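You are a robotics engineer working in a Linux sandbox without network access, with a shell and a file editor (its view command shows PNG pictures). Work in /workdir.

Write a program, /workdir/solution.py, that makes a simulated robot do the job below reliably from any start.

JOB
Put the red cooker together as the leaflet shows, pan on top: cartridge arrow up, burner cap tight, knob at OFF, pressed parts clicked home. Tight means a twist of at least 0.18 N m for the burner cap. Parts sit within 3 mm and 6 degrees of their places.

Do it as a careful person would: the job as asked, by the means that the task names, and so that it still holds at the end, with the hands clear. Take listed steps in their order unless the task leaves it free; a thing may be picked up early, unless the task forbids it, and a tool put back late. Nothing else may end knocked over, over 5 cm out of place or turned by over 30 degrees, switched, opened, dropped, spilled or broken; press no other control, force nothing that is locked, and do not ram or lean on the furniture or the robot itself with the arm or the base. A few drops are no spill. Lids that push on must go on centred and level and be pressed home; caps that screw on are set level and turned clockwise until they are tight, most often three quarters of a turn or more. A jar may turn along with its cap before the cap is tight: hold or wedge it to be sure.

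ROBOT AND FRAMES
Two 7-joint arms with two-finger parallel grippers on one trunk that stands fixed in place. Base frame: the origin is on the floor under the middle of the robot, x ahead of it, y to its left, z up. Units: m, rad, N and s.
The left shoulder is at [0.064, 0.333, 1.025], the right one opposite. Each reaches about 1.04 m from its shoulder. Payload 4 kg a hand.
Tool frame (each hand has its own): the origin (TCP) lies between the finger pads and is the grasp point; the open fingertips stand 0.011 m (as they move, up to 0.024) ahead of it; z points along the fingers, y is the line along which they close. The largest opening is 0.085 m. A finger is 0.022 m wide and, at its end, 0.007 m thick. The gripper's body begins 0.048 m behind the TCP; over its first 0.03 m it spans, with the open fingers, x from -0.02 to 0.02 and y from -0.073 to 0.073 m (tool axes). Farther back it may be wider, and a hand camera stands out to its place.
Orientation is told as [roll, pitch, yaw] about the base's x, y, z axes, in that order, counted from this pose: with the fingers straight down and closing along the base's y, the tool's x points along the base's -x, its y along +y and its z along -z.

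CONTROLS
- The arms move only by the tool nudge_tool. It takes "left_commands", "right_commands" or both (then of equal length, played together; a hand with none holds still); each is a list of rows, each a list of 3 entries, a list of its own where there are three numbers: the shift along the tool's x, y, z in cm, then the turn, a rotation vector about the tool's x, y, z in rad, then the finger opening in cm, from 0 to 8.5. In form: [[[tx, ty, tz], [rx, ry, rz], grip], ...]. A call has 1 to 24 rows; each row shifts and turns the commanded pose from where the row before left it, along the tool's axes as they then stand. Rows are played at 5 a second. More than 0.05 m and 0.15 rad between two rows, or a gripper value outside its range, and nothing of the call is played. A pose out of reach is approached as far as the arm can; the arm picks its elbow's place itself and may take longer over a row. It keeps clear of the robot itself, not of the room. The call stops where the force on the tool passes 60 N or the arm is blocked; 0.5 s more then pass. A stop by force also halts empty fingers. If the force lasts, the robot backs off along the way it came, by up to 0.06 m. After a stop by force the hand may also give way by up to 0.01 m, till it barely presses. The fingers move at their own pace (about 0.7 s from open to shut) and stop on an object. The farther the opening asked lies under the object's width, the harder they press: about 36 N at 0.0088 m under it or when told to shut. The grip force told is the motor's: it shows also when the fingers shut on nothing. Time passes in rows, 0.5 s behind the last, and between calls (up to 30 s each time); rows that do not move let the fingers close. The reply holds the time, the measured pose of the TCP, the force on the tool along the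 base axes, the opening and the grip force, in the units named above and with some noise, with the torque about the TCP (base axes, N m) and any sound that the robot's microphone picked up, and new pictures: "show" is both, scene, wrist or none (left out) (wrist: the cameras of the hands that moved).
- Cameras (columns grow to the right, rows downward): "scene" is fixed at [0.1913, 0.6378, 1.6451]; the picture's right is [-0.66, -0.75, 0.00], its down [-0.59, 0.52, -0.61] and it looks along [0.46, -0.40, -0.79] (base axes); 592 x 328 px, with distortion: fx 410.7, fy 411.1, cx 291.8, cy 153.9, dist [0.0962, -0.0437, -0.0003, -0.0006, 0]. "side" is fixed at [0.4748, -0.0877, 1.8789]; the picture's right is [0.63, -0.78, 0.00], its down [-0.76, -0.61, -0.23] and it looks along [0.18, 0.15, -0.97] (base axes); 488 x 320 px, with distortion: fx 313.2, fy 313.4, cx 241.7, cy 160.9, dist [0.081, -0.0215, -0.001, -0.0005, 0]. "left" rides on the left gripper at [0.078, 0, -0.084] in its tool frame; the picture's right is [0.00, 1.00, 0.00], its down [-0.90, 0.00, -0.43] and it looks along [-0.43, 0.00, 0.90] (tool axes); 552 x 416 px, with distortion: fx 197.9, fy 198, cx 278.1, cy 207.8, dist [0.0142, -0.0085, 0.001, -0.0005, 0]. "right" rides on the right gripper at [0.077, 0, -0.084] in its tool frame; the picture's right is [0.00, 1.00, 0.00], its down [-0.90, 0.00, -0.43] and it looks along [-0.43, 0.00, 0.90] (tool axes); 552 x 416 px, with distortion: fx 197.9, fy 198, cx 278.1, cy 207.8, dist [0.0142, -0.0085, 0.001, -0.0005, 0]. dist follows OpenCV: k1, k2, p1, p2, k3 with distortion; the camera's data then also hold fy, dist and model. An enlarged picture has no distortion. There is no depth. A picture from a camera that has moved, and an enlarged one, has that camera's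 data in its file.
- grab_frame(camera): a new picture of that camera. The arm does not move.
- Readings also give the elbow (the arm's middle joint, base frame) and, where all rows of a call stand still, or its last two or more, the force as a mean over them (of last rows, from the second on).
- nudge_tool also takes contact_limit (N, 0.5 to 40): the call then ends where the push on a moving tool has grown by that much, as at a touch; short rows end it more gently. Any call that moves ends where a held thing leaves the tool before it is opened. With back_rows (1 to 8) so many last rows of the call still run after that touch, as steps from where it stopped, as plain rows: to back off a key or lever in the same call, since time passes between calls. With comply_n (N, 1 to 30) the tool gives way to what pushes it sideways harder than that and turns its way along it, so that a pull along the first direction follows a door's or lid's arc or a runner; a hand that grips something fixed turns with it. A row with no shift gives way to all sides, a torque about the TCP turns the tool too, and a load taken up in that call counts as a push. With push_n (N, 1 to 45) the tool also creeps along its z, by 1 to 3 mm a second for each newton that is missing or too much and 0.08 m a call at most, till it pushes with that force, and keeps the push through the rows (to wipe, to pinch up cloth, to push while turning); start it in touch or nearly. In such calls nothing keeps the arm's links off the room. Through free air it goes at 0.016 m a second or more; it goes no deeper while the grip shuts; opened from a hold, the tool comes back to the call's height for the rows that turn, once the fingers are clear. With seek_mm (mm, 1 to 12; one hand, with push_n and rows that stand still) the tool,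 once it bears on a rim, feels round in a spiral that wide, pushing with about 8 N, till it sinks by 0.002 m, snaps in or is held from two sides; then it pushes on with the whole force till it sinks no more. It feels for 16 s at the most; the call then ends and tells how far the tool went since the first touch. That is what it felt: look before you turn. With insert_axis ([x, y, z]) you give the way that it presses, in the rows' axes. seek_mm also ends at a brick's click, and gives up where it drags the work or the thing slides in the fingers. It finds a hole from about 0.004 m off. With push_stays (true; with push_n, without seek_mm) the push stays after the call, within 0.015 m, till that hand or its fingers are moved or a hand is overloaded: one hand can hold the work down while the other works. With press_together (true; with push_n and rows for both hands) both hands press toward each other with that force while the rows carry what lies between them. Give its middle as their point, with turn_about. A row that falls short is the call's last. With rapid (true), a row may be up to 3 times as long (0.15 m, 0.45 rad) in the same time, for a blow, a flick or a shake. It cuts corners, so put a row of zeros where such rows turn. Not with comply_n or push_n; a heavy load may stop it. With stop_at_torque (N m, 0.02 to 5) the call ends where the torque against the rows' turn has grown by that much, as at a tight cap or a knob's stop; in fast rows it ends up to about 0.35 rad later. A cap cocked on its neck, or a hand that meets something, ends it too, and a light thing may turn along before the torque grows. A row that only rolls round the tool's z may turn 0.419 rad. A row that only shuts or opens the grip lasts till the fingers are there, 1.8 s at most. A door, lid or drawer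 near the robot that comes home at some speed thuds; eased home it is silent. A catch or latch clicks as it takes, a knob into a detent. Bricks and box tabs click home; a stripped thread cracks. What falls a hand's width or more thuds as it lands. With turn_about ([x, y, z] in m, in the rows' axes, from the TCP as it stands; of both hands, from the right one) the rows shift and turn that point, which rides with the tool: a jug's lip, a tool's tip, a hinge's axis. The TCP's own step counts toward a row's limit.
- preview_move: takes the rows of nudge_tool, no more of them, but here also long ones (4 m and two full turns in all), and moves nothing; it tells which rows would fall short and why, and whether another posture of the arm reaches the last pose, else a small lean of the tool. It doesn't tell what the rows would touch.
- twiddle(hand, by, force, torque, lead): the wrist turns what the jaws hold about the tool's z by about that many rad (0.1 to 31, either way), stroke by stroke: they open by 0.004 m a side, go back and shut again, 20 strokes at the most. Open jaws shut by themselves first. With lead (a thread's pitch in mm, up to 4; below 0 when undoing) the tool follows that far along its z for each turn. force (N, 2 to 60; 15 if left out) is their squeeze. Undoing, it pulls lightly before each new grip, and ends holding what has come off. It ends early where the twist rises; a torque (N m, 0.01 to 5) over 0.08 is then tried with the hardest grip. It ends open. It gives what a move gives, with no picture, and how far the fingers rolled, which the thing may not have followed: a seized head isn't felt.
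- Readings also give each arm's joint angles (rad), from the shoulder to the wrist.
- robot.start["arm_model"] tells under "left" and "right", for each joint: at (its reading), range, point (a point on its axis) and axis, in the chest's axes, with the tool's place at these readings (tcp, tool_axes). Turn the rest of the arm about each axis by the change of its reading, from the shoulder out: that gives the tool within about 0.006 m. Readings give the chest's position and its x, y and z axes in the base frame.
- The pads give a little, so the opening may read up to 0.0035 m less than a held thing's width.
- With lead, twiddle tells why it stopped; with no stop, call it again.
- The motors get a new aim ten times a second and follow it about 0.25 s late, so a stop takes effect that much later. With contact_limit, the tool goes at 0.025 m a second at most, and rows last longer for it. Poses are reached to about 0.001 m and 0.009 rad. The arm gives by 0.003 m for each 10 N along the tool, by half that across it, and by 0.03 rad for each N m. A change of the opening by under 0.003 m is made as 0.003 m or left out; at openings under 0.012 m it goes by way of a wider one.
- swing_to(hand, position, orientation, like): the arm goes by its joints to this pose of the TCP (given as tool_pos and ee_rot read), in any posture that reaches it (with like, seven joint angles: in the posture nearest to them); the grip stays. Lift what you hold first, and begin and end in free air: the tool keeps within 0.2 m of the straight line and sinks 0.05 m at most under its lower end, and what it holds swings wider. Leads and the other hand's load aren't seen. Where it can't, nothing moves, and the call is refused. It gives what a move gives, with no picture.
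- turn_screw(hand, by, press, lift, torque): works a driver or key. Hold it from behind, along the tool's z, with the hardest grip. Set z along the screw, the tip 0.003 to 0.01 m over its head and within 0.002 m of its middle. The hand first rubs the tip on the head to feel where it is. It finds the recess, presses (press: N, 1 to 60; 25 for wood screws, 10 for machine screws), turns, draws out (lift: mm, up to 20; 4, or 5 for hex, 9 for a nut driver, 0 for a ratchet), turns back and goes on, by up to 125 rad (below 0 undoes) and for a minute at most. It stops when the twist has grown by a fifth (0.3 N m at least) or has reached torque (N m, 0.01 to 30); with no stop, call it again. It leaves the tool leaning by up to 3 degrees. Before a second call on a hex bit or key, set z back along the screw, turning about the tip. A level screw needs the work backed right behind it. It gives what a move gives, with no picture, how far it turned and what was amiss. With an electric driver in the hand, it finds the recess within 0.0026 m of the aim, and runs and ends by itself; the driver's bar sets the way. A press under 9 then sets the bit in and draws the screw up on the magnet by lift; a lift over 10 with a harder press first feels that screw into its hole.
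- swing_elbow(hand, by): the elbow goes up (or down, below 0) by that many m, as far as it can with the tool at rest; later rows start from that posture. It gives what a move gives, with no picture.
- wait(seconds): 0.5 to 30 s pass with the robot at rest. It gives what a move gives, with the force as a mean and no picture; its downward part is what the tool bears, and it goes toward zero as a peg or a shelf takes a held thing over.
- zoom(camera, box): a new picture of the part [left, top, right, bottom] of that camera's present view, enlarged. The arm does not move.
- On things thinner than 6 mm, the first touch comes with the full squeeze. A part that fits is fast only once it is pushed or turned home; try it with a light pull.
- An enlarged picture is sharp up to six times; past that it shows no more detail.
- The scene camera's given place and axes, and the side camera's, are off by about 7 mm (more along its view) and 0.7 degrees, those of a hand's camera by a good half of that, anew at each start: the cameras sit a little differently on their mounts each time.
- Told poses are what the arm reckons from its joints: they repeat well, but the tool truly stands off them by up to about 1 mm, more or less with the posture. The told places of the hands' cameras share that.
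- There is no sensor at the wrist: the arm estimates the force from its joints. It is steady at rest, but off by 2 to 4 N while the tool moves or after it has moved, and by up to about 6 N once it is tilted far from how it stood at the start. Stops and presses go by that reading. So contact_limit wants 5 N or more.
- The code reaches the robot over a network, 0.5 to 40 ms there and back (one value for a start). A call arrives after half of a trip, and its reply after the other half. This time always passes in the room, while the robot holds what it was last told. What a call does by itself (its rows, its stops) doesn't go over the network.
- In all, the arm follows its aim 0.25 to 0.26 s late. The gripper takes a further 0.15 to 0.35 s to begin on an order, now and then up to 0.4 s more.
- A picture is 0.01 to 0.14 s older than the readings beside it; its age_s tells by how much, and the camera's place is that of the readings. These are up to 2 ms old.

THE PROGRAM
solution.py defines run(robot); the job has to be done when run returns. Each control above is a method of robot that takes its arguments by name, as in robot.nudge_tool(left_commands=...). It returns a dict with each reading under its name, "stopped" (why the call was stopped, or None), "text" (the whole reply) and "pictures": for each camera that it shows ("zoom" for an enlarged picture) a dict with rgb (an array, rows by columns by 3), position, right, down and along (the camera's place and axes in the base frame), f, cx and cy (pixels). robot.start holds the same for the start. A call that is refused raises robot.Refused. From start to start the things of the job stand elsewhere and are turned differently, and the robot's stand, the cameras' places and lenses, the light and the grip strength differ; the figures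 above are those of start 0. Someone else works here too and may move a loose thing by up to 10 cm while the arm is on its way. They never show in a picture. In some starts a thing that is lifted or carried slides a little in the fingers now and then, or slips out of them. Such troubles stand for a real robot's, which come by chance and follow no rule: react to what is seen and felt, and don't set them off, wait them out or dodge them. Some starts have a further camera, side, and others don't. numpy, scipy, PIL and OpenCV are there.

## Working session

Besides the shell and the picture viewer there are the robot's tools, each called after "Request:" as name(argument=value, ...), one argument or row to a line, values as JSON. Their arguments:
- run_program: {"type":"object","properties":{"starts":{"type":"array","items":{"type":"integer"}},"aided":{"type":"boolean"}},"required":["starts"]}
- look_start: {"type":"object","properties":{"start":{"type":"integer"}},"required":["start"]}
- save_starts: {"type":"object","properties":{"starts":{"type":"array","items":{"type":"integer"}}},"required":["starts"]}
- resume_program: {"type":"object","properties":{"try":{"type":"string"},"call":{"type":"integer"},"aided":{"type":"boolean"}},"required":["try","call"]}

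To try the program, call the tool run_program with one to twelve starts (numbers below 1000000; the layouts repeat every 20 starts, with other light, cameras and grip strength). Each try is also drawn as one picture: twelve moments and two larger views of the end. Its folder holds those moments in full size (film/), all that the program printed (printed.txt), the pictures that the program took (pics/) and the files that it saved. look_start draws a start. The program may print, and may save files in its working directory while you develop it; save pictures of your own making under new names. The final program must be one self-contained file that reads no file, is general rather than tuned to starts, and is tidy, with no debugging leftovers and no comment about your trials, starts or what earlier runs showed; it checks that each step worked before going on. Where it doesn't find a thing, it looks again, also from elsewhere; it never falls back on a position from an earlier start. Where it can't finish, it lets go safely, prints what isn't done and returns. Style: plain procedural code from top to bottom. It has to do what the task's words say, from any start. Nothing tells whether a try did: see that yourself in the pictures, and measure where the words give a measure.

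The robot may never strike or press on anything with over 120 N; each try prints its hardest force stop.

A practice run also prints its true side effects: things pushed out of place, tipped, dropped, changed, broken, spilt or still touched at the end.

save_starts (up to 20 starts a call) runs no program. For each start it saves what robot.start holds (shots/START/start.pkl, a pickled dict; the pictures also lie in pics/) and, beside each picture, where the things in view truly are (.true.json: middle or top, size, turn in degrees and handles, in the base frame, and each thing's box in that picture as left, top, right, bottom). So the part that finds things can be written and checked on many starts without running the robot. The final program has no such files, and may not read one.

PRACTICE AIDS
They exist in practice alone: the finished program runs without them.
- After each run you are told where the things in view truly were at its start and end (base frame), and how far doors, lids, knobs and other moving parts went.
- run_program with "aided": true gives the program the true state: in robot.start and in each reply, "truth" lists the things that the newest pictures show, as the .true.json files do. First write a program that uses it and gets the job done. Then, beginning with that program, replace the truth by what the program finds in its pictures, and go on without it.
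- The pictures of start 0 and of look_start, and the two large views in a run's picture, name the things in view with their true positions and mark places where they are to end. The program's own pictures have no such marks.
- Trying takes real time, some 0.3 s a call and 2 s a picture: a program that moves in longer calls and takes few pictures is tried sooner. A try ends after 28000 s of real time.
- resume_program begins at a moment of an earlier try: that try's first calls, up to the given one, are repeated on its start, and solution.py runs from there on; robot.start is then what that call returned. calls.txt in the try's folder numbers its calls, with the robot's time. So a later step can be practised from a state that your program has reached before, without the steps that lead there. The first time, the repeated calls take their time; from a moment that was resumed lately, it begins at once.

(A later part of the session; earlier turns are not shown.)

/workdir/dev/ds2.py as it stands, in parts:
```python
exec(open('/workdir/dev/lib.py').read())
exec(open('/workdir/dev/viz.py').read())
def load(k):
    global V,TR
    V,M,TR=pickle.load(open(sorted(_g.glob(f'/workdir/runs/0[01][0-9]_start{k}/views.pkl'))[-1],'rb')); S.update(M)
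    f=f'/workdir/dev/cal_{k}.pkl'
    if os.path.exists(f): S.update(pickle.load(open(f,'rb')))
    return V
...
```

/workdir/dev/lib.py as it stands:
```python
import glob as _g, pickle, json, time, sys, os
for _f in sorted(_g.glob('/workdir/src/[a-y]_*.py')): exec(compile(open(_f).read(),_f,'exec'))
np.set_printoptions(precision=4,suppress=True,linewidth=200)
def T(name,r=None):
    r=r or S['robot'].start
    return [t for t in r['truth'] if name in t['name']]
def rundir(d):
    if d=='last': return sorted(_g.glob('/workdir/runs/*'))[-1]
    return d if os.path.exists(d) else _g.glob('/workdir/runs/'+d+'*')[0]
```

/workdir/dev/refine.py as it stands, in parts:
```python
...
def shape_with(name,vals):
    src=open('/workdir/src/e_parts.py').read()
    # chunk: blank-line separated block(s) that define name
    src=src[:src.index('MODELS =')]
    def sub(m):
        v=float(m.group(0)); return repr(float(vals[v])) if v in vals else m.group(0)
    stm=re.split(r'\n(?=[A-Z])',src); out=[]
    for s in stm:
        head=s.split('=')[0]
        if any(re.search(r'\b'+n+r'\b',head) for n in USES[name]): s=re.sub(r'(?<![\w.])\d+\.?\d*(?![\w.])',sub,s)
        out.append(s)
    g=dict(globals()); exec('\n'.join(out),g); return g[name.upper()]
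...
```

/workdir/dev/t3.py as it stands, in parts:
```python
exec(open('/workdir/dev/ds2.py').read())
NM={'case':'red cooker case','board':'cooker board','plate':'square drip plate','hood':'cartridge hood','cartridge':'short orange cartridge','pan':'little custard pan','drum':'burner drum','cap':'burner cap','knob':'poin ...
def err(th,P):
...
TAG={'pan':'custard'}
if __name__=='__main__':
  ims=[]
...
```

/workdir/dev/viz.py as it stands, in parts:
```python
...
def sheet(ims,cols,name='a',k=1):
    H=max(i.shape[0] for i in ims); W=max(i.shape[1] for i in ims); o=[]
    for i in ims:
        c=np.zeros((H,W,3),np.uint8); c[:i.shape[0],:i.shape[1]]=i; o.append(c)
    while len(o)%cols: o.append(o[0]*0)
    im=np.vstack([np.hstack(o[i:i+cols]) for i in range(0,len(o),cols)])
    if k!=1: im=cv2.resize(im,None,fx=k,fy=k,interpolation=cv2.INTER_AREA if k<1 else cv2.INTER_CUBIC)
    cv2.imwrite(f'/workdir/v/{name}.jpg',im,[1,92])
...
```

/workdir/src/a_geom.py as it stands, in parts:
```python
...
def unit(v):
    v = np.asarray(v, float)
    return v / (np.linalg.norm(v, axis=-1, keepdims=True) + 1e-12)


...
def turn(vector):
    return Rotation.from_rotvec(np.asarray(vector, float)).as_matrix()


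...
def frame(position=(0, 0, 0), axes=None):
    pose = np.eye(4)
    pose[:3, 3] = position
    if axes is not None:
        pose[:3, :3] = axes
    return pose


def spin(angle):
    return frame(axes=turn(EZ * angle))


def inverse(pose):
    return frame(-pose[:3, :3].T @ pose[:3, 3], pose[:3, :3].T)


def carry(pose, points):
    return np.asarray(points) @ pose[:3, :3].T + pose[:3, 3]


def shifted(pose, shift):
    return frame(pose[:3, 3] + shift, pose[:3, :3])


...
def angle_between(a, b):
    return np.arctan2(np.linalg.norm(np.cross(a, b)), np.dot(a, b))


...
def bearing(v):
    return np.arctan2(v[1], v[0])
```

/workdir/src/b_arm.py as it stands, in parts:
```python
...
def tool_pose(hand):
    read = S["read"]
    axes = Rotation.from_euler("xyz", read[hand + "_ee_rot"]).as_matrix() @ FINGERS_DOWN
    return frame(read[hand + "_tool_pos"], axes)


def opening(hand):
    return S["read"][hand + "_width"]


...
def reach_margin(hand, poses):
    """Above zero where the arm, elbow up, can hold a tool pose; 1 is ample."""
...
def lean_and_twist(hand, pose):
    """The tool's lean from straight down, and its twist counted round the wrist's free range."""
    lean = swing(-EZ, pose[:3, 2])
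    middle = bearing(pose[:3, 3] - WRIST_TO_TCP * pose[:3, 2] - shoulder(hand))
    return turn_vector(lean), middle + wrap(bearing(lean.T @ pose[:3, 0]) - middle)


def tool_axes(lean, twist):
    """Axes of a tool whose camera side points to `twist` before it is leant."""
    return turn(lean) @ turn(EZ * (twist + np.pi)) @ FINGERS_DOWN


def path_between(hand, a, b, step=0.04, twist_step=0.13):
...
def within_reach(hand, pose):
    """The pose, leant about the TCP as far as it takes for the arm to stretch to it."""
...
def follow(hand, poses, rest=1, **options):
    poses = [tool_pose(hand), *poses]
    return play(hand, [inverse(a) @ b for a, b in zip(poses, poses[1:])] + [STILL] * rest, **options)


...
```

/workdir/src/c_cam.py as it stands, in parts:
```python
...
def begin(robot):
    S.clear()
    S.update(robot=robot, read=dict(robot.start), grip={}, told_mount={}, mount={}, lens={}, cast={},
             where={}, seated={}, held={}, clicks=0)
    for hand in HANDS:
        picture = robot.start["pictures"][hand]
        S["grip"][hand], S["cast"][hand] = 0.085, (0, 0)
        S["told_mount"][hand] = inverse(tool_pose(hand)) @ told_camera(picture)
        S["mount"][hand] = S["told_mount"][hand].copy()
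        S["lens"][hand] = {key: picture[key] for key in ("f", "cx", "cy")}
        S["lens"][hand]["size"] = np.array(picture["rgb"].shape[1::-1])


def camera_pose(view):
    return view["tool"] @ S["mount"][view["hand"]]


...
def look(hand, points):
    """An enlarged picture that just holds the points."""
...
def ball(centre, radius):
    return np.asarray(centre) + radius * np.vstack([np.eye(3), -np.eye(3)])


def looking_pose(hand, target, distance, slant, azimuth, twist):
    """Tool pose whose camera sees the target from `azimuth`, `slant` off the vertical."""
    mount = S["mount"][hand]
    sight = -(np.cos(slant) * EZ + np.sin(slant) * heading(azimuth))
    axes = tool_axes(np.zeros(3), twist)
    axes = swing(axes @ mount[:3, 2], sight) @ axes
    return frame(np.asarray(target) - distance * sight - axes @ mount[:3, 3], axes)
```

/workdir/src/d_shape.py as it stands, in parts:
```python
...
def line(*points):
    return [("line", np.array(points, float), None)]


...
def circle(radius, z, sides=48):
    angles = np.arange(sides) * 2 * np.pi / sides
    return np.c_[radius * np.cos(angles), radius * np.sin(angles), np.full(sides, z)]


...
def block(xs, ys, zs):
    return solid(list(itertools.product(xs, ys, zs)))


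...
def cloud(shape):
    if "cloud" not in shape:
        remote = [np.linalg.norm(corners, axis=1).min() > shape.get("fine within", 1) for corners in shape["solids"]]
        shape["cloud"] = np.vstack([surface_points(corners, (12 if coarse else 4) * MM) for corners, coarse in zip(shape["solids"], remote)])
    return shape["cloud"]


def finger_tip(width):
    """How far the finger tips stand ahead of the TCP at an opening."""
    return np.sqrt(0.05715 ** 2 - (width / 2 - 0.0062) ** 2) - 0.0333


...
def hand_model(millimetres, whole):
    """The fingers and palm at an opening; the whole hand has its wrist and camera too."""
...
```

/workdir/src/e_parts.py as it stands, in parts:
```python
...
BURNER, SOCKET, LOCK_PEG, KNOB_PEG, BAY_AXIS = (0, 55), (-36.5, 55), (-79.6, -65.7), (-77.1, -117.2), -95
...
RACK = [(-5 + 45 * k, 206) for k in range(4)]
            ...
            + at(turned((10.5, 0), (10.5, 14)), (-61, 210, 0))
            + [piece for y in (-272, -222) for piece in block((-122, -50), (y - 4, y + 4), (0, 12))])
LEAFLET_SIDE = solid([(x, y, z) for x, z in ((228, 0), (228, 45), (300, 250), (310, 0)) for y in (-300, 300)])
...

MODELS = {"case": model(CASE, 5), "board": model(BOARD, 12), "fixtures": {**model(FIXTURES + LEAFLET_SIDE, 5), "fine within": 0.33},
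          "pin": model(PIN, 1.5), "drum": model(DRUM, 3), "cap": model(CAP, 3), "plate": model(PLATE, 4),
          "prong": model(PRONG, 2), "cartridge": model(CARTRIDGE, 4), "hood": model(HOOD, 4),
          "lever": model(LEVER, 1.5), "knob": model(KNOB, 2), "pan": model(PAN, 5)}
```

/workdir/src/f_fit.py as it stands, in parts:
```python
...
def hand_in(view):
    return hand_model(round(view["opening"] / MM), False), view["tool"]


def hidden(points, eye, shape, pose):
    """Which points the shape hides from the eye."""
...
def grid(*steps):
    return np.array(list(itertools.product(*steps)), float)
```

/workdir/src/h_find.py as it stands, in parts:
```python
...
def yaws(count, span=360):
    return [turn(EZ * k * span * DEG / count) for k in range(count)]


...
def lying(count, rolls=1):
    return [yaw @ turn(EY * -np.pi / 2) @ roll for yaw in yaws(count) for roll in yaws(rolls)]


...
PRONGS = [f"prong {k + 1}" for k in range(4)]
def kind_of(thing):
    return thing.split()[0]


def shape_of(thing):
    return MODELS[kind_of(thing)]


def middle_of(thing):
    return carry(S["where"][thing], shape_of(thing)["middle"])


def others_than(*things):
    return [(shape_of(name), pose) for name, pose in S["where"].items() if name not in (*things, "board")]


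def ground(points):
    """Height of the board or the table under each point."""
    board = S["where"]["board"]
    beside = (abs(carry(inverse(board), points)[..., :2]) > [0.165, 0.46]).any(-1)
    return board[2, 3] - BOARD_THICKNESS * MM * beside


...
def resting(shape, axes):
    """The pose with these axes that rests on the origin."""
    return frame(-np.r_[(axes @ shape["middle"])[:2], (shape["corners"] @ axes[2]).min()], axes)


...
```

View /workdir/v/a.jpg

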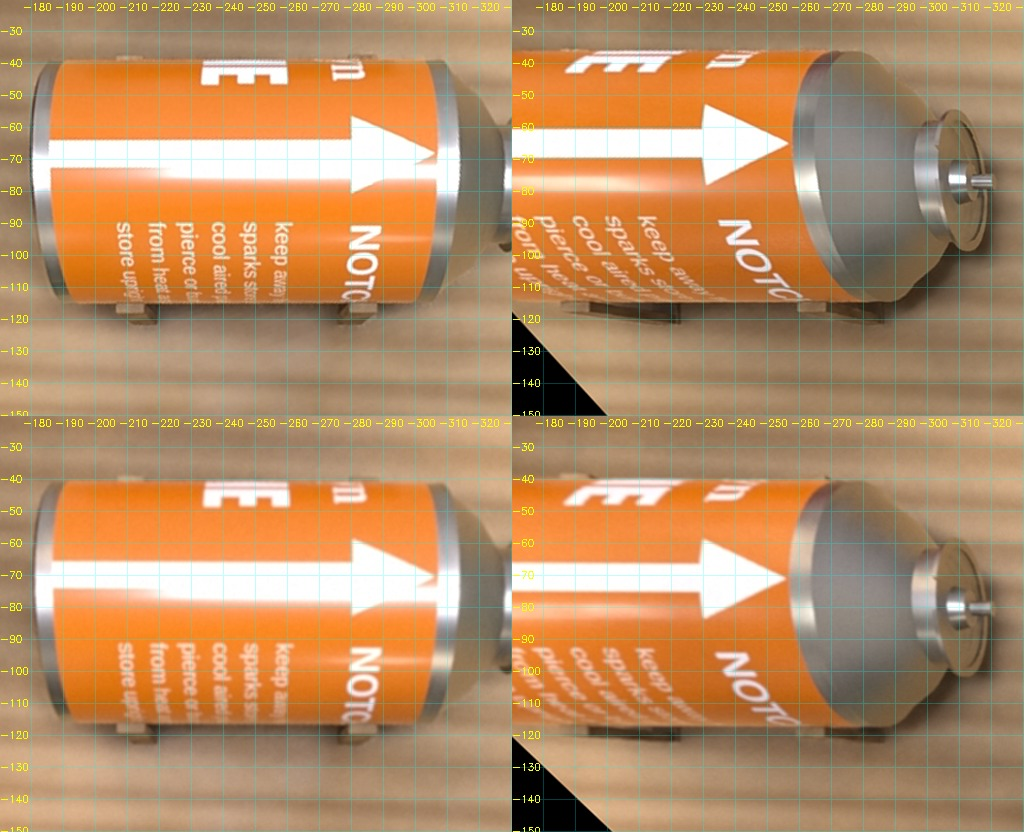

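```bash
cd /workdir; python3 - <<'E'
p='src/e_parts.py'; s=open(p).read()
s=s.replace('[piece for y in (-272, -222) for piece in block((-122, -50), (y - 4, y + 4), (0, 12))])','[piece for y in (-277, -217) for piece in block((-118, -52), (y - 5, y + 5), (0, 25))])')
open(p,'w').write(s)
E
cat > src/i_travel.py <<'E'


# ---------------------------------------------------------------- keeping clear

def obstacles(*but):
    return cKDTree(np.vstack([carry(pose, cloud(shape)) for shape, pose in others_than(*but)]), balanced_tree=False)


def gap(shape, pose, things, most, over_ground):
    """How far a shape stays from the things, up to `most`; zero if it is not that far over the ground."""
    points = carry(pose, cloud(shape))
    if (points[:, 2] - ground(points, 1.5 * MM)).min() < over_ground:
        return 0
    return min(things.query(points, distance_upper_bound=most)[0].min(), most)


def hand_shape(width):
    return hand_model(round(width / MM), True)


def hand_gap(hand, pose, things, most):
    """The same for a hand as it now is, with what it holds."""
    loads = [(shape_of(thing), pose @ held) for thing, held in S["held"].items() if hand == S["hand"]]
    return min(gap(shape, place, things, most, 0.6 * most) for shape, place in [(hand_shape(opening(hand)), pose), *loads])


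def parking_pose(hand):
    return frame((0.45, 0.55 if hand == "left" else -0.5, 1.08), tool_axes(np.zeros(3), 0))


def routes(hand, start, goal):
    """Ways from pose to pose, the lowest first."""
    yield [goal]
    low, high = sorted((start[2, 3], goal[2, 3]))
    for level in sorted({low + 0.03, high, high + 0.025, high + 0.05, high + 0.08, high + 0.12, high + 0.18}):
        ends = [within_reach(hand, shifted(pose, EZ * max(level - pose[2, 3], 0))) for pose in (start, goal)]
        yield [*ends, goal]
        twists = [lean_and_twist(hand, pose)[1] for pose in ends]
        yield [ends[0], *(within_reach(hand, frame(pose[:3, 3], tool_axes(np.zeros(3), twist))) for pose, twist in zip(ends, twists)), ends[1], goal]


def travel(hand, goal):
    """Take a hand to a pose in free air, by a way that is within reach and clear of all that is known."""
    if S["hand"] != hand:
        travel(S["hand"], parking_pose(S["hand"]))
        S["hand"] = hand
    things, start, wanted = obstacles(), tool_pose(hand), 0.018 if S["held"] else 0.03
    needed = min(hand_gap(hand, pose, things, wanted) for pose in (start, goal))
    best = (-np.inf, None)
    for ends in routes(hand, start, goal):
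        poses = [pose for a, b in zip([start, *ends], ends) for pose in path_between(hand, a, b, 0.03)]
        away = [min(np.linalg.norm(pose[:3, 3] - end[:3, 3]) for end in (start, goal)) for pose in poses]
        spare = 0.02 * min(reach_margin(hand, np.array(poses)).min() + 0.05, 0)
        for pose, distance in zip(poses, away):
            spare = min(spare, hand_gap(hand, pose, things, wanted) - min(wanted, 0.8 * needed + 0.2 * distance))
            if spare < best[0]:
                break
        best = max(best, (spare, poses), key=lambda item: item[0])
        if spare > -1e-6:
            break
    return follow(hand, best[1])


# ---------------------------------------------------------------- looking closely

def viewpoints(hand, thing, pose, radius):
    """Tool poses from which the hand's camera sees the thing, with their lines of sight and merits."""
    shape, others = shape_of(thing), others_than(thing)
    middle, points = carry(pose, shape["middle"]), carry(pose, cloud(shape)[::len(cloud(shape)) // 40 + 1])
    here, found = tool_pose(hand), []
    for slant, azimuth in grid(np.array([10, 25, 40]) * DEG, np.arange(12) * np.pi / 6):
        poses = np.array([looking_pose(hand, middle, 0.175 + 0.75 * radius, slant, azimuth, azimuth + k * np.pi / 4) for k in range(8)])
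        twists = np.array([lean_and_twist(hand, tool)[1] for tool in poses]) - lean_and_twist(hand, here)[1]
        margins = reach_margin(hand, poses)
        merits = np.where(margins > 0.1, 0.3 * margins - poses[:, 2, 2] - 0.08 * abs(twists), -np.inf)
        if np.isfinite(merits.max()):
            view = {"hand": hand, "tool": poses[merits.argmax()], "opening": opening(hand)}
            eye = camera_pose(view)[:3, 3]
            covered = np.any([hidden(points, eye, *other) for other in [*others, hand_in(view)]], axis=0)
            found.append((merits.max() - 2 * covered.mean(), view["tool"], unit(middle - eye)))
    return found


def close_views(hand, thing, pose, radius, count=2):
    """Pictures of a thing from well apart."""
    choices, things, views, sights = viewpoints(hand, thing, pose, radius), obstacles(), [], []
    while choices and len(views) < count:
        apart = [min([angle_between(choice[2], sight) for sight in sights] + [50 * DEG]) for choice in choices]
        _, tool, sight = choices.pop(int(np.argmax([choice[0] + 1.5 * angle for choice, angle in zip(choices, apart)])))
        if hand_gap(hand, tool, things, 0.02) >= 0.02 and travel(hand, tool):
            views.append(look(hand, ball(carry(pose, shape_of(thing)["middle"]), radius)))
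            sights.append(sight)
    return views
E
cat > src/j_plan.py <<'E'


# ---------------------------------------------------------------- grips and seats

def grips(width, tips, tilts, seats=True, turns=(0,)):
    """Ways to hold a part: the middle of the finger tips at `tips` (mm), the tool tilted about the closing line."""
    found = []
    for tilt, side, yaw in itertools.product(tilts, (0, np.pi), turns):
        axes = turn(EY * tilt * DEG) @ FINGERS_DOWN @ turn(EZ * side)
        pose = spin(yaw * DEG) @ frame(np.array(tips) * MM - axes[:, 2] * finger_tip(width * MM), axes)
        found.append({"pose": pose, "width": width * MM, "seats": seats, "cost": (min(abs(tilt), abs(tilt - 90) + 45) / 30) ** 2})
    return found


def side_grips(width, lowest, past, tilts, **more):
    """Grips on a round part that may be lying: the pads end `lowest` over its foot and `past` beyond its axis."""
    return [grip for tilt in tilts for grip in
            grips(width, (10 * abs(np.cos(tilt * DEG)) - past, 0, lowest + 10 * np.sin(tilt * DEG)), [tilt], **more)]


def across(grips_found):
    """The same grips with the closing line along the radius in place of the tangent."""
    return [{**grip, "pose": spin(-np.pi / 2) @ grip["pose"]} for grip in grips_found]


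AROUND = np.arange(0, 360, 15)
GRIPS = {"pin": grips(12, (0, 0, 19), (0, 15)) + side_grips(12, 13, 5, (35, 45, 55)) + side_grips(12, 9, 5, (70, 90), seats=False),
         "drum": grips(52, (0, 0, 8), (0, 10, 20)) + side_grips(52, 2, 13, (45, 60, 90, 135), seats=False),
         "cap": grips(55.4, (0, 0, 3), (0,)) + side_grips(55.4, 2, 10, (10, 20)),
         "plate": across(grips(11, (0, 76, 4.5), (0,))) * 0,
         "prong": grips(4, (10, 0, 25), range(-30, 31, 10)),
         "cartridge": grips(65, (-10, 0, 56), (90,), turns=AROUND) + grips(65, (-8, 0, 56), (60, 75, 105, 120), turns=AROUND[::2]),
         "hood": grips(15.4, (0, 0, 49), (0,)) + grips(15.4, (0, 0, 52), (-25, -12, 12, 25)),
         "lever": grips(18, (0, 0, 7), (0, 12, 24)) + side_grips(18, 2, 8, (35, 45, 55, 70, 90, 135), seats=False),
         "knob": grips(8, (0, 0, 15.5), (0,)) + grips(8, (0, 0, 18), (-24, -12, 12, 24))
         + side_grips(32, 1.5, 10, (10, 30), seats=False, turns=AROUND) + side_grips(32, 1.5, 14, (45, 60, 90, 135), seats=False, turns=AROUND),
         "pan": [{**grip, "pose": spin(yaw * DEG) @ grip["pose"]} for yaw in AROUND[4:-3] for grip in grips(3.2, (0, 57.4, 42), (-30, -15, 0, 15, 30))]}
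GRIPS["plate"] = grips(11, (74, 0, 4), (0,), turns=(45,)) + grips(11, (74, 0, 6), (-12, 12), turns=(45,))
GRIPS["pan"] = across(GRIPS["pan"])
# Turns about its own axis that leave a part as it was.
SAME = {"pin": AROUND, "drum": AROUND, "cap": AROUND, "lever": AROUND, "plate": (0, 90, 180, 270)}
# How far the tool may be turned off a grip for the pick, about its own x and z (degrees); the part falls into line.
SKEWS = {"pin": [(0, z) for z in (-45, -30, -15, 15, 30, 45)], "lever": [(0, z) for z in (-25, -12, 12, 25)],
         "prong": [(x, 0) for x in (-12, -9, -6, -3, 3, 6, 9, 12)]}


def seat(x, y, z, yaw=0):
    return frame((x * MM, y * MM, z * MM)) @ spin(yaw * DEG)


# Each part's place on the case, and how far over it (mm) the part comes free.
SEATS = {"pin": (seat(*SOCKET, 38), 11), "drum": (seat(*BURNER, 45), 38), "cap": (seat(*BURNER, 71), 12),
         "plate": (seat(*BURNER, 48), 38),
         **{name: (seat(*BURNER, 51, 45 + 90 * k) @ seat(67, 0, 0), 9) for k, name in enumerate(PRONGS)},
         "cartridge": (seat(84.5, BAY_AXIS, 47.6) @ frame(axes=turn(EY * -np.pi / 2)), 46), "hood": (seat(17.5, BAY_AXIS, 38), 43),
         "lever": (seat(*LOCK_PEG, 61), 14), "knob": (seat(*KNOB_PEG, 61, 180), 14), "pan": (seat(*BURNER, 96, 110), 6)}


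def seat_of(thing):
    return S["where"]["case"] @ SEATS[thing][0]


def alike(thing, pose):
    """The poses in which a part looks the same; a round part that leans is counted from its level diameter."""
    if kind_of(thing) in ("pin", "drum", "cap", "lever") and abs(pose[2, 2]) < 0.995:
        pose = pose @ spin(bearing(pose[2, :2]))
    return np.array([pose @ spin(yaw * DEG) for yaw in SAME.get(kind_of(thing), (0,))])


# ---------------------------------------------------------------- planning a pick and place

def backed(pose, distance):
    """The tool pose drawn back, as nearly upward as the pads' faces allow."""
    return shifted(pose, distance * unit(EZ - pose[2, 1] * pose[:3, 1]))


def pose_costs(hand, poses, width, rise):
    """How awkward each tool pose is; endless where it is out of reach or in the ground."""
    margin = np.minimum(reach_margin(hand, poses), reach_margin(hand, poses + frame(EZ * rise) - STILL) + 0.1)
    costs = np.where(margin > 0, 1.5 * (1 - margin) ** 2 + 2 * (1 + poses[:, 2, 2]) + (poses[:, 2, 1] / 0.25) ** 2, np.inf)
    able = poses[np.isfinite(costs)]
    points = hand_shape(width)["corners"] @ able[:, :3, :3].transpose(0, 2, 1) + able[:, None, :3, 3]
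    costs[np.isfinite(costs)] += np.where((points[..., 2] > ground(points) + 0.3 * MM).all(1), 0, np.inf)
    return costs


def pick_poses(thing, poses, grip):
    """Tool poses that take the part at any of its poses, the grips they end in, and how much they are skewed."""
    skews = np.array([(0, 0)] + SKEWS.get(kind_of(thing), [])) * DEG
    tips = frame(EZ * (finger_tip(grip["width"]) - 8 * MM))
    turns = np.array([tips @ frame(axes=turn((x, 0, z))) @ inverse(tips) for x, z in skews])
    return ((poses @ grip["pose"])[:, None] @ turns).reshape(-1, 4, 4), np.tile(abs(skews).sum(1), len(poses))


def clearest(poses, costs, extra, width, things, limit):
    """The cheapest of the poses once crowding is counted in: cost, index and the opening to come and go with."""
    best = (limit, None, None)
    for k in np.argsort(costs)[:24]:
        if costs[k] >= best[0]:
            break
        shut = gap(hand_shape(width), poses[k], things, 7 * MM, 0.3 * MM)
        for spare in (8 * MM, 5.5 * MM, 3.5 * MM) if shut > 1.5 * MM else ():
            wide, room = min(width + 2 * (spare + extra[k]), 0.085), min(shut, spare - MM)
            for distance in (0, 0.01, 0.025, 0.045):
                room = min(room, gap(hand_shape(wide), backed(poses[k], distance), things, 7 * MM, 0.3 * MM)) if room > 1.5 * MM else 0
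            if room > 1.5 * MM:
                best = min(best, (costs[k] + 14 * MM / room - 2, k, wide), key=lambda item: item[0])
            if room >= spare - MM - 1e-9:
                break
    return best


def plan_move(thing, goals, choices, things):
    """The easiest way to take a part from where it is to one of the goals, with one of the (hand, grip) choices."""
    starts, options, best = alike(thing, S["where"][thing]), [], {"cost": np.inf}
    for hand, grip in choices:
        picks, skews = pick_poses(thing, starts, grip)
        pick_costs = pose_costs(hand, picks, grip["width"], 0.02) + 4 * skews
        if np.isfinite(pick_costs.min()):
            place_costs = pose_costs(hand, goals @ grip["pose"], grip["width"], 0.04) + grip["cost"] + 0.3 * (hand != S["hand"])
            options.append((pick_costs.min() + place_costs.min(), hand, grip, picks, skews, pick_costs, place_costs))
    for bound, hand, grip, picks, skews, pick_costs, place_costs in sorted(options, key=lambda option: option[0])[:60]:
        if bound >= best["cost"]:
            break
        extra = 12 * MM * np.tan(skews) + grip["width"] / 2 * (1 / np.cos(skews) - 1)
        pick_cost, i, wide = clearest(picks, pick_costs, extra, grip["width"], things, best["cost"] - place_costs.min())
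        if i is not None:
            cost, j, release = clearest(goals @ grip["pose"], place_costs + pick_cost, np.zeros(len(goals)), grip["width"], things, best["cost"])
            if j is not None:
                best = {"cost": cost, "hand": hand, "grip": grip, "pick": picks[i], "wide": wide, "goal": goals[j], "release": release,
                        "start": starts[i * len(starts) // len(picks)]}
    return best


def free_spots(thing, things):
    """A few open places on the board, well apart."""
    board, radius = S["where"]["board"], min(shape_of(thing)["radius"], 0.09)
    spots = grid(np.arange(-0.14, 0.1, 0.02), np.arange(-0.44, 0.45, 0.02), [0])
    spots = carry(board, spots[(abs(spots[:, :2]) < np.array([0.155, 0.45]) - 0.7 * radius).all(1)])
    room = cKDTree(things.data[::5, :2]).query(spots[:, :2])[0] - radius
    inland = np.min(np.array([0.165, 0.46]) - abs(carry(inverse(board), spots)[:, :2]), axis=1)
    merit = np.minimum(room, 0.06) + 0.5 * np.minimum(inland, 0.06) - 0.05 * np.linalg.norm(spots - middle_of(thing), axis=1)
    chosen = []
    for k in np.argsort(-merit):
        if room[k] > 0.012 and all(np.linalg.norm(spots[k] - other) > 0.06 for other in chosen):
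            chosen.append(spots[k])
    return chosen[:8]


def plan(thing):
    """The next move for a part: to its seat, or else to a rest from which fewer moves are left."""
    kind, things = kind_of(thing), obstacles(thing)
    every = list(itertools.product(HANDS, GRIPS[kind]))
    goals, choices = alike(thing, seat_of(thing)), [(hand, grip) for hand, grip in every if grip["seats"]]
    turns = {"prong": [], "cartridge": lying(12)}.get(kind, yaws(12) + (lying(12, 12) if kind in ("pin", "lever", "knob", "drum") else []))
    rests = np.array([shifted(resting(shape_of(thing), axes), spot) for spot in free_spots(thing, things) for axes in turns])
    for moves_left in range(3):
        found = plan_move(thing, goals, choices, things)
        if np.isfinite(found["cost"]):
            return {**found, "seats": moves_left == 0}
        if len(rests) == 0:
            break
        useful = np.zeros(len(rests), bool)
        for hand, grip in choices:
            if pose_costs(hand, goals @ grip["pose"], grip["width"], 0.04).min() < 3:
                for yaw in SAME.get(kind, (0,))[::2 if kind != "plate" else 1]:
                    useful[~useful] = pose_costs(hand, rests[~useful] @ spin(yaw * DEG) @ grip["pose"], grip["width"], 0.02) < 2
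        goals, choices = rests[useful], every
        if len(goals) == 0:
            break
    return None
E
python3 - <<'E'
p='/workdir/src/h_find.py'; s=open(p).read()
s=s.replace('''def ground(points):
    """Height of the board or the table under each point."""
    board = S["where"]["board"]
    beside = (abs(carry(inverse(board), points)[..., :2]) > [0.165, 0.46]).any(-1)''','''def ground(points, margin=0):
    """Height of the board or the table under each point."""
    board = S["where"]["board"]
    beside = (abs(carry(inverse(board), points)[..., :2]) - margin > [0.165, 0.46]).any(-1)''')
open(p,'w').write(s)
p='/workdir/src/c_cam.py'; s=open(p).read()
s=s.replace('held={}, clicks=0)','held={}, hand="right", clicks=0)')
open(p,'w').write(s)
E
cat > dev/world.py <<'E'
# offline worlds from the truth table, for the planner
exec(open('/workdir/dev/lib.py').read())
import re,ast,types
LAY={}
for l in open('/workdir/dev/all.txt'):
    if l.startswith('---'): cur=int(l.split()[1]); LAY[cur]=[]; continue
    m=re.match(r'\s*(.*?) (\[.*?\]) (\[.*?\]) (\S+) (\S+)',l)
    if m: LAY[cur].append((m[1],np.array(ast.literal_eval(m[2])),float(m[4]),int(m[5])))
NM={'red cooker case':'case','cooker board':'board','square drip plate':'plate','cartridge hood':'hood','short orange cartridge':'cartridge','little custard pan':'pan','burner drum':'drum','burner cap':'cap','pointer knob':'knob','lever grip':'lever','spark pin':'pin'}
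def world(k):
    st=pickle.load(open(f'/workdir/shots/{k}/start.pkl','rb'))
    begin(types.SimpleNamespace(start=st)); W=S['where']
    for n,c,yaw,tilt in LAY[k]:
        if n not in NM: continue
        th=NM[n]; sh=MODELS[th]
        if th in('case','board'): W[th]=frame([*c[:2],0.752])@spin((yaw+90)*DEG); continue
        if th in('pin','lever','cartridge') or (th=='knob' and tilt>60): R=turn(EZ*yaw*DEG)@turn(EX*-tilt*DEG)@turn(EZ*(-np.pi/2 if th=='cartridge' else 0.5))
        elif th=='hood': R=turn(EZ*(yaw+90)*DEG)
        elif th=='pan': R=turn(EX*tilt*DEG)@turn(EZ*yaw*DEG)
        elif th=='drum': R=turn(EX*-tilt*DEG)
        else: R=turn(EY*-tilt*DEG)@turn(EZ*yaw*DEG)
        W[th]=frame(c-R@sh['middle'],R)
        pts=carry(W[th],cloud(sh)); W[th][2,3]-=min((pts[:,2]-ground(pts)).min(),0) if 'board' in W else 0
    W['fixtures']=W['board']
    for n,(x,y) in zip(PRONGS,RACK): W[n]=W['board']@frame([x*MM,y*MM,0])@spin(-np.pi/2)
ORDER=['pin','drum','cap','plate',*PRONGS,'cartridge','hood','lever','knob','pan']
if __name__=='__main__':
  for k in map(int,sys.argv[1:]):
    world(k); out=[]
    for th in ORDER:
        o=th+':'
        for n in range(4):
            t0=time.time(); p=plan(th)
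            if p is None: o+=f'NONE({time.time()-t0:.0f}s)'; break
            o+=f"{p['hand'][0]}{angle_between(p['grip']['pose'][:3,2],-EZ)/DEG:.0f}"+(f"c{p['cost']:.0f}" if p['cost']>3 else '')+(f"({time.time()-t0:.0f}s)" if time.time()-t0>2 else '')+('' if p['seats'] else '>')
            S['where'][th]=p['goal']; S['hand']=p['hand']
            if p['seats']: break
        S['where'][th]=seat_of(th); out.append(o.replace('prong ','p'))
    print(k,' '.join(out),flush=True)
E
timeout 550 python3 dev/world.py 0 1 2 3
```

```text
0 pin:r90>r90>r35c4 drum:l0 cap:l10(3s) plate:l0 p1:l10 p2:l0 p3:l0 p4:l10 cartridge:l90c8 hood:r12 lever:l70c10>l0 knob:l12 pan:r30
1 pin:r55c11 drum:l0 cap:l10(3s) plate:l0 p1:l10 p2:l0 p3:l0 p4:l10 cartridge:r90c7 hood:r0>r12 lever:l35>l0 knob:r45c6>l12 pan:r30c4>r15
2 pin:l55c15 drum:l0 cap:l20 plate:l0 p1:l10 p2:l0 p3:l0 p4:l10 cartridge:r75c8 hood:NONE(0s) lever:r0 knob:l12 pan:r30
3 pin:l90>l55c7(2s) drum:l0 cap:l10(3s) plate:l0 p1:l10 p2:l0 p3:l0 p4:l10 cartridge:r90c8 hood:NONE(0s) lever:l90c5>l45c3>l0 knob:l12 pan:r15
```

```bash
cd /workdir; python3 - <<'E'
p='src/j_plan.py'; s=open(p).read()
i=s.index('def plan_move(')
s=s[:i]+'''def plan_move(thing, goals, later, choices, things, limit):
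    """The easiest way to take a part to one of the goals by one of the (hand, grip) choices; `later` is what each goal leaves to do."""
    starts, options, best = alike(thing, S["where"][thing]), [], {"cost": limit}
    for hand, grip in choices:
        picks, skews = pick_poses(thing, starts, grip)
        pick_costs = pose_costs(hand, picks, grip["width"], 0.02) + 4 * skews + 0.3 * (hand != S["hand"])
        if np.isfinite(pick_costs.min()):
            place_costs = pose_costs(hand, goals @ grip["pose"], grip["width"], 0.04) + grip["cost"] + later
            options.append((pick_costs.min() + place_costs.min(), hand, grip, picks, skews, pick_costs, place_costs))
    for bound, hand, grip, picks, skews, pick_costs, place_costs in sorted(options, key=lambda option: option[0])[:60]:
        if bound >= best["cost"]:
            break
        extra = 12 * MM * np.tan(skews) + grip["width"] / 2 * (1 / np.cos(skews) - 1)
        pick_cost, i, wide = clearest(picks, pick_costs, extra, grip["width"], things, best["cost"] - place_costs.min())
        if i is not None:
            cost, j, release = clearest(goals @ grip["pose"], place_costs + pick_cost, np.zeros(len(goals)), grip["width"], things, best["cost"])
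            if j is not None:
                best = {"cost": cost, "hand": hand, "grip": grip, "pick": picks[i], "wide": wide, "goal": goals[j], "release": release,
                        "start": starts[i * len(starts) // len(picks)]}
    return best


def free_spots(thing, things):
    """Some open places on the board, well apart."""
    board, radius = S["where"]["board"], min(shape_of(thing)["radius"], 0.055)
    spots = grid(np.arange(-0.14, 0.1, 0.015), np.arange(-0.44, 0.45, 0.015), [0])
    inland = np.min(np.array([0.165, 0.46]) - abs(spots[:, :2]), axis=1)
    spots = carry(board, spots)
    room = cKDTree(things.data[::5, :2]).query(spots[:, :2])[0] - radius
    merit = np.minimum(room, 0.05) + 0.5 * np.minimum(inland, 0.06) - 0.1 * np.linalg.norm(spots - middle_of(thing), axis=1)
    chosen = []
    for k in np.argsort(-merit):
        if room[k] > 0.012 and inland[k] > radius + 0.01 and all(np.linalg.norm(spots[k] - other) > 0.045 for other in chosen):
            chosen.append(spots[k])
    return chosen[:16]


def rests_for(thing, things):
    """Poses in which a part may be put down to be taken anew."""
    kind, shape = kind_of(thing), shape_of(thing)
    turns = {"prong": [], "cartridge": lying(12), "pin": yaws(12) + lying(12), "lever": yaws(12) + lying(12),
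             "drum": yaws(12) + lying(12), "knob": yaws(12) + lying(8, 2)}.get(kind, yaws(12))
    rests = [shifted(resting(shape, axes), spot) for spot in free_spots(thing, things) for axes in turns]
    points = cloud(shape)[::len(cloud(shape)) // 600 + 1]
    return np.array([pose for pose in rests if things.query(carry(pose, points), distance_upper_bound=0.01)[0].min() > 0.01])


def plan(thing):
    """The next move for a part: to its seat, or to a rest where it can be taken better. None if there is no way."""
    things, every = obstacles(thing), list(itertools.product(HANDS, GRIPS[kind_of(thing)]))
    goals, choices = alike(thing, seat_of(thing)), [(hand, grip) for hand, grip in every if grip["seats"]]
    best, later, rests = {**plan_move(thing, goals, 0, choices, things, np.inf), "seats": True}, 0, None
    for moves in (1, 2):
        if best["cost"] < REGRIP_COST * moves + 1.5:
            break
        rests = rests_for(thing, things) if rests is None else rests
        if len(rests) == 0:
            break
        left = np.full(len(rests), np.inf)
        for hand, grip in choices:
            costs = pose_costs(hand, goals @ grip["pose"], grip["width"], 0.04) + grip["cost"] + later
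            cost = clearest(goals @ grip["pose"], costs, np.zeros(len(goals)), grip["width"], things, np.inf)[0] if moves == 1 else costs.min()
            if cost < best["cost"] - REGRIP_COST:
                left = np.minimum(left, cost + pose_costs(hand, rests @ grip["pose"], grip["width"], 0.02))
        useful = np.isfinite(left)
        if not useful.any():
            break
        goals, later, choices = rests[useful], left[useful] + REGRIP_COST, every
        found = plan_move(thing, np.concatenate([alike(thing, goal)[::3] for goal in goals]),
                          np.repeat(later, len(alike(thing, goals[0])[::3])), choices, things, best["cost"])
        best = {**found, "seats": False} if found["cost"] < best["cost"] else best
    return best if "hand" in best else None
'''
s=s.replace('''def seat(x, y, z''','''REGRIP_COST = 6


def seat(x, y, z''').replace('12)]}\n\n\nREGRIP','12)]}\nREGRIP')
open(p,'w').write(s)
E
timeout 570 python3 dev/world.py 0 1 2 3 4 5 6 7 8 9 > /tmp/a.txt & timeout 570 python3 dev/world.py 10 11 12 13 14 15 16 17 18 19 > /tmp/b.txt; wait; cat /tmp/a.txt /tmp/b.txt
```

```text
0 pin:r90c12(6s)>r35c4 drum:l0 cap:l10(3s) plate:l0 p1:l10 p2:l0 p3:l0 p4:l10 cartridge:l90c8 hood:r12 lever:r70c16(4s)>l0 knob:l12 pan:r30
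1 pin:r55c11(7s) drum:l0 cap:l10(3s) plate:l0 p1:l10 p2:l0 p3:l0 p4:l10 cartridge:r90c7 hood:r12c6>r12 lever:l35c9(4s)>l0 knob:r45c13>l12 pan:r30c10>r15
2 pin:r90c13(6s)>r35c4 drum:l0 cap:l20 plate:l0 p1:l10 p2:l0 p3:l0 p4:l10 cartridge:r75c8 hood:r12c6>r12 lever:r0 knob:l12 pan:r30
3 pin:l90c12(5s)>l90c12(5s)>l90c12(5s)>l90c12(5s)> drum:l0 cap:l10(3s) plate:l0 p1:l10 p2:l0 p3:l0 p4:l10 cartridge:r90c8 hood:r12c7>r12 lever:l90c20(4s)>l45c11(4s)>l0 knob:l12 pan:r15
4 pin:NONE(5s) drum:l0 cap:l10(3s) plate:l0 p1:l10 p2:l0 p3:l0 p4:l10 cartridge:l90c8 hood:r12c7>r12 lever:l70c13(3s)>l0 knob:r12c4 pan:r30
5 pin:l90c16(5s)>l90c12(5s)>l90c12(5s)>l90c12(5s)> drum:l0 cap:l10(3s) plate:l0 p1:l10 p2:l0 p3:l0 p4:l10 cartridge:r90c8 hood:r12c7>r12 lever:l55c12(4s)>l0 knob:l12 pan:r15
6 pin:NONE(5s) drum:l0 cap:l10(2s) plate:l0 p1:l10 p2:l0 p3:l0 p4:l10 cartridge:r75c8 hood:r12c6>r12 lever:l70c16(4s)>r0 knob:r12 pan:r30
7 pin:NONE(6s) drum:l0 cap:l10(3s) plate:l0 p1:l10 p2:l0 p3:l0 p4:l10 cartridge:r90c7 hood:r0 lever:NONE(5s) knob:r30c10>l12 pan:r15
8 pin:l90c12(5s)>l55c7 drum:l0 cap:l10(3s) plate:l0 p1:l10 p2:l0 p3:l0 p4:l10 cartridge:l90c8 hood:r12c7>r12 lever:r70c13(3s)>l0 knob:l12 pan:r30
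9 pin:NONE(6s) drum:l0 cap:l10(3s) plate:l0 p1:l0 p2:l0 p3:l0 p4:l10 cartridge:l90c7 hood:r12c7>r12 lever:l55c12(4s)>l0 knob:l12 pan:r15c7(2s)>l0
10 pin:l90c12(6s)>l55c10(6s) drum:l0 cap:l10(3s) plate:l0 p1:l0 p2:l0 p3:l0 p4:l10 cartridge:l90c7 hood:r12c8>r12 lever:l70c14(4s)>l0 knob:l12 pan:r30Traceback (most recent call last):
  File "/workdir/dev/world.py", line 29, in <module>
    world(k); out=[]
    ~~~~~^^^
  File "/workdir/dev/world.py", line 24, in world
    W['fixtures']=W['board']
                  ~^^^^^^^^^
KeyError: 'board'
```

```bash
cd /workdir; python3 - <<'E'
p='src/j_plan.py'; s=open(p).read()
i=s.index('def plan(thing)')
s=s[:i]+'''def work_left(thing, rests, goals, later, choices, things, limit):
    """For each rest, about what it costs to take the part on from there to one of the goals."""
    left = np.full(len(rests), np.inf)
    for hand, grip in choices:
        costs = pose_costs(hand, goals @ grip["pose"], grip["width"], 0.04) + grip["cost"] + later + REGRIP_COST
        cost = clearest(goals @ grip["pose"], costs, np.zeros(len(goals)), grip["width"], things, limit)[0]
        if cost < limit:
            costs = cost + pose_costs(hand, rests @ grip["pose"], grip["width"], 0.02)
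            better = np.flatnonzero(costs < np.minimum(left, limit))
            points = carry(grip["pose"], cloud(hand_shape(grip["width"]))[::50])
            points = points @ rests[better, :3, :3].transpose(0, 2, 1) + rests[better, None, :3, 3]
            roomy = better[(things.query(points, distance_upper_bound=0.02)[0] > 0.02).all(1)]
            left[roomy] = costs[roomy]
    if kind_of(thing) in ROUND:
        group = np.unique(np.round(rests[:, :3, 2:].reshape(-1, 6), 3) + 0, axis=0, return_inverse=True)[1].ravel()
        left = np.array([left[group == k].min() for k in group])
    return left


def plan(thing):
    """The next move for a part: to its seat, or to a rest where it can be taken better. None if there is no way."""
    things, every = obstacles(thing), list(itertools.product(HANDS, GRIPS[kind_of(thing)]))
    goals, choices = alike(thing, seat_of(thing)), [(hand, grip) for hand, grip in every if grip["seats"]]
    best, later = {**plan_move(thing, goals, 0, choices, things, 60), "seats": True}, 0
    rests = rests_for(thing, things) if best["cost"] > REGRIP_COST + 2 else ()
    for moves in (1, 2):
        if len(rests) == 0 or len(goals) == 0 or best["cost"] < REGRIP_COST * moves + 2:
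            break
        later = work_left(thing, rests, goals, later, choices, things, best["cost"] - 1)
        goals, later, choices = rests[np.isfinite(later)], later[np.isfinite(later)], every
        found = plan_move(thing, goals, later, choices, things, best["cost"]) if len(goals) else best
        best = {**found, "seats": False} if found["cost"] < best["cost"] else best
    return best if "hand" in best else None
'''
s=s.replace('''SAME = {"pin": AROUND, "drum": AROUND, "cap": AROUND, "lever": AROUND, "plate": (0, 90, 180, 270)}''','''ROUND = ("pin", "drum", "cap", "lever")
SAME = {**dict.fromkeys(ROUND, AROUND), "plate": (0, 90, 180, 270)}''')
s=s.replace('''kind_of(thing) in ("pin", "drum", "cap", "lever") and''','kind_of(thing) in ROUND and')
open(p,'w').write(s)
p='dev/world.py'; s=open(p).read()
s=s.replace("    for n,c,yaw,tilt in LAY[k]:\n","    for n,c,yaw,tilt in LAY[k]:\n        if 'case' in n: W['board']=frame([c[0],c[1]+0.005,0.752])@spin((yaw+90)*DEG)\n    for n,c,yaw,tilt in LAY[k]:\n")
s=s.replace("        o=th+':'\n","        o=th+':'\n        if th not in S['where']: continue\n")
open(p,'w').write(s)
E
export OMP_NUM_THREADS=1 OPENBLAS_NUM_THREADS=1; timeout 570 python3 dev/world.py 0 1 2 3 4 5 6 7 8 9 > /tmp/a.txt & timeout 570 python3 dev/world.py 10 11 12 13 14 15 16 17 18 19 > /tmp/b.txt; wait; cat /tmp/a.txt /tmp/b.txt | sed 's/drum:l0 //; s/plate:l0 //; s/p1:l[0-9]* p2:l[0-9]* p3:l[0-9]* p4:l10//'
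```

```text
0 pin:r90c12(5s)>r35c4 cap:l10(3s)  cartridge:l90c8 hood:r12 lever:r70c16(4s)>l0 knob:l12 pan:r30
1 pin:r55c11(5s) cap:l10(2s)  cartridge:r90c7 hood:r12c6>r12 lever:l35c9(3s)>l0 knob:r45c13>l12 pan:r30c10>r15
2 pin:r90c13(5s)>r35c4 cap:l20  cartridge:r75c8 hood:r12c6>r12 lever:r0 knob:l12 pan:r30
3 pin:l70c13(5s)>r15 cap:l10(3s)  cartridge:r90c8 hood:r12c7>r12 lever:l90c20(4s)>l35c9(3s)>l0 knob:l12 pan:r15
4 pin:NONE(6s) cap:l10(3s)  cartridge:l90c8 hood:r12c7>r12 lever:l70c13(3s)>l0 knob:r12c4 pan:r30
5 pin:l90c17(5s)>l45c5 cap:l10(3s)  cartridge:r90c8 hood:r12c7>r12 lever:l55c12(3s)>l0 knob:l12 pan:r15
6 pin:NONE(5s) cap:l10(2s)  cartridge:r75c8 hood:r12c6>r12 lever:l70c16(4s)>r0 knob:r12 pan:r30
7 pin:NONE(6s) cap:l10(2s)  cartridge:r90c7 hood:r0 lever:NONE(4s) knob:r30c10>l12 pan:r15
8 pin:l90c12(5s)>l35c4 cap:l10(3s)  cartridge:l90c8 hood:r12c7>r12 lever:r70c13(3s)>l0 knob:l12 pan:r30
9 pin:NONE(6s) cap:l10(3s)  cartridge:l90c7 hood:r12c7>r12 lever:l55c12(3s)>l0 knob:l12 pan:r15c7>l0
10 pin:l90c12(6s)>l35c4 cap:l10(3s)  cartridge:l90c7 hood:r12c8>r12 lever:l70c14(3s)>l0 knob:l12 pan:r30
11 pin:r35c4 cap:l10(3s)  cartridge:r90c7 hood:r12c7>r12 lever:NONE(3s) knob:l12 pan:r15
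12 pin:r90c16(6s)>r35c4 cap:l10(3s)  cartridge:r75c8 hood:r12c7>r12 lever:NONE(3s) knob:l60c12>l12 pan:r15
13 pin:r35c4 cap:l20c3  cartridge:r90c7 hood:r0 lever:r135c27(4s)>l35c9(4s)>l0 knob:l12 pan:r0c7(2s)>r15
14 pin:NONE(6s) cap:l10(2s)  cartridge:r90c7 hood:r12c6>r12 lever:NONE(4s) knob:r12c7 pan:r30c5
15 pin:NONE(5s) cap:l10(3s)  cartridge:r75c8 hood:r12c6>r12 lever:NONE(4s) knob:l12 pan:r30
16 pin:l45c5 cap:l10(3s)  cartridge:l90c6 hood:r12 lever:l55c14(3s)>l0 knob:l12 pan:r30
17 pin:l90c18(6s)>l35c4 cap:l10(2s)  cartridge:r90c8 hood:r0 lever:l55c12(4s)>l0 knob:r12 pan:r15
18 pin:l90c12(5s)>r35c4 cap:l20c3  cartridge:r90c6 hood:r0 lever:NONE(3s) knob:l12 pan:r15
19 pin:NONE(6s) cap:l10(3s)  cartridge:l90c7 hood:r12c7>r12 lever:NONE(4s) knob:r12c4 pan:r30
```

```bash
cd /workdir; cat > /tmp/x.py <<'E'
__name__='x'
exec(open('/workdir/dev/world.py').read()); exec(open('/workdir/dev/viz.py').read())
def top(th,k,r=0.06,px=280):
    c=middle_of(th); im=np.zeros((px,px,3),np.uint8)
    g=np.stack(np.meshgrid(np.linspace(r,-r,px),np.linspace(r,-r,px),indexing='ij'),-1); P=np.dstack([g+c[:2],g[...,0]*0])
    im[:]=np.where((ground(P)>0.75)[...,None],(90,150,200),(80,110,60))
    for n,pose in S['where'].items():
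        if n=='board': continue
        pts=carry(pose,cloud(shape_of(n))); q=(r-(pts[:,:2]-c[:2]))/2/r*px
        for (a,b),z in sorted(zip(q,pts[:,2]),key=lambda t:t[1]):
            if 0<a<px and 0<b<px: cv2.circle(im,(int(b),int(a)),2,(255,255,255) if n==th else (int(min(255,(z-.74)*3500)),0,120),-1)
    P=S['where'][th]; e=(r-(carry(P,[0,0,0.045])[:2]-c[:2]))/2/r*px; cv2.circle(im,(int(e[1]),int(e[0])),3,(0,0,255),-1)
    cv2.putText(im,f'{k} {th} z{c[2]:.3f} t{angle_between(P[:3,2],EZ)/DEG:.0f}',(3,14),0,0.5,(0,255,255),1); return im
ims=[]
for k,th in((4,'pin'),(6,'pin'),(7,'pin'),(9,'pin'),(14,'pin'),(15,'pin'),(19,'pin'),(7,'lever'),(11,'lever'),(12,'lever'),(14,'lever'),(15,'lever'),(18,'lever'),(19,'lever'),(13,'lever')):
    world(k); ims.append(top(th,k))
sheet(ims,5)
E
python3 /tmp/x.py
```

```text
(no output)
```

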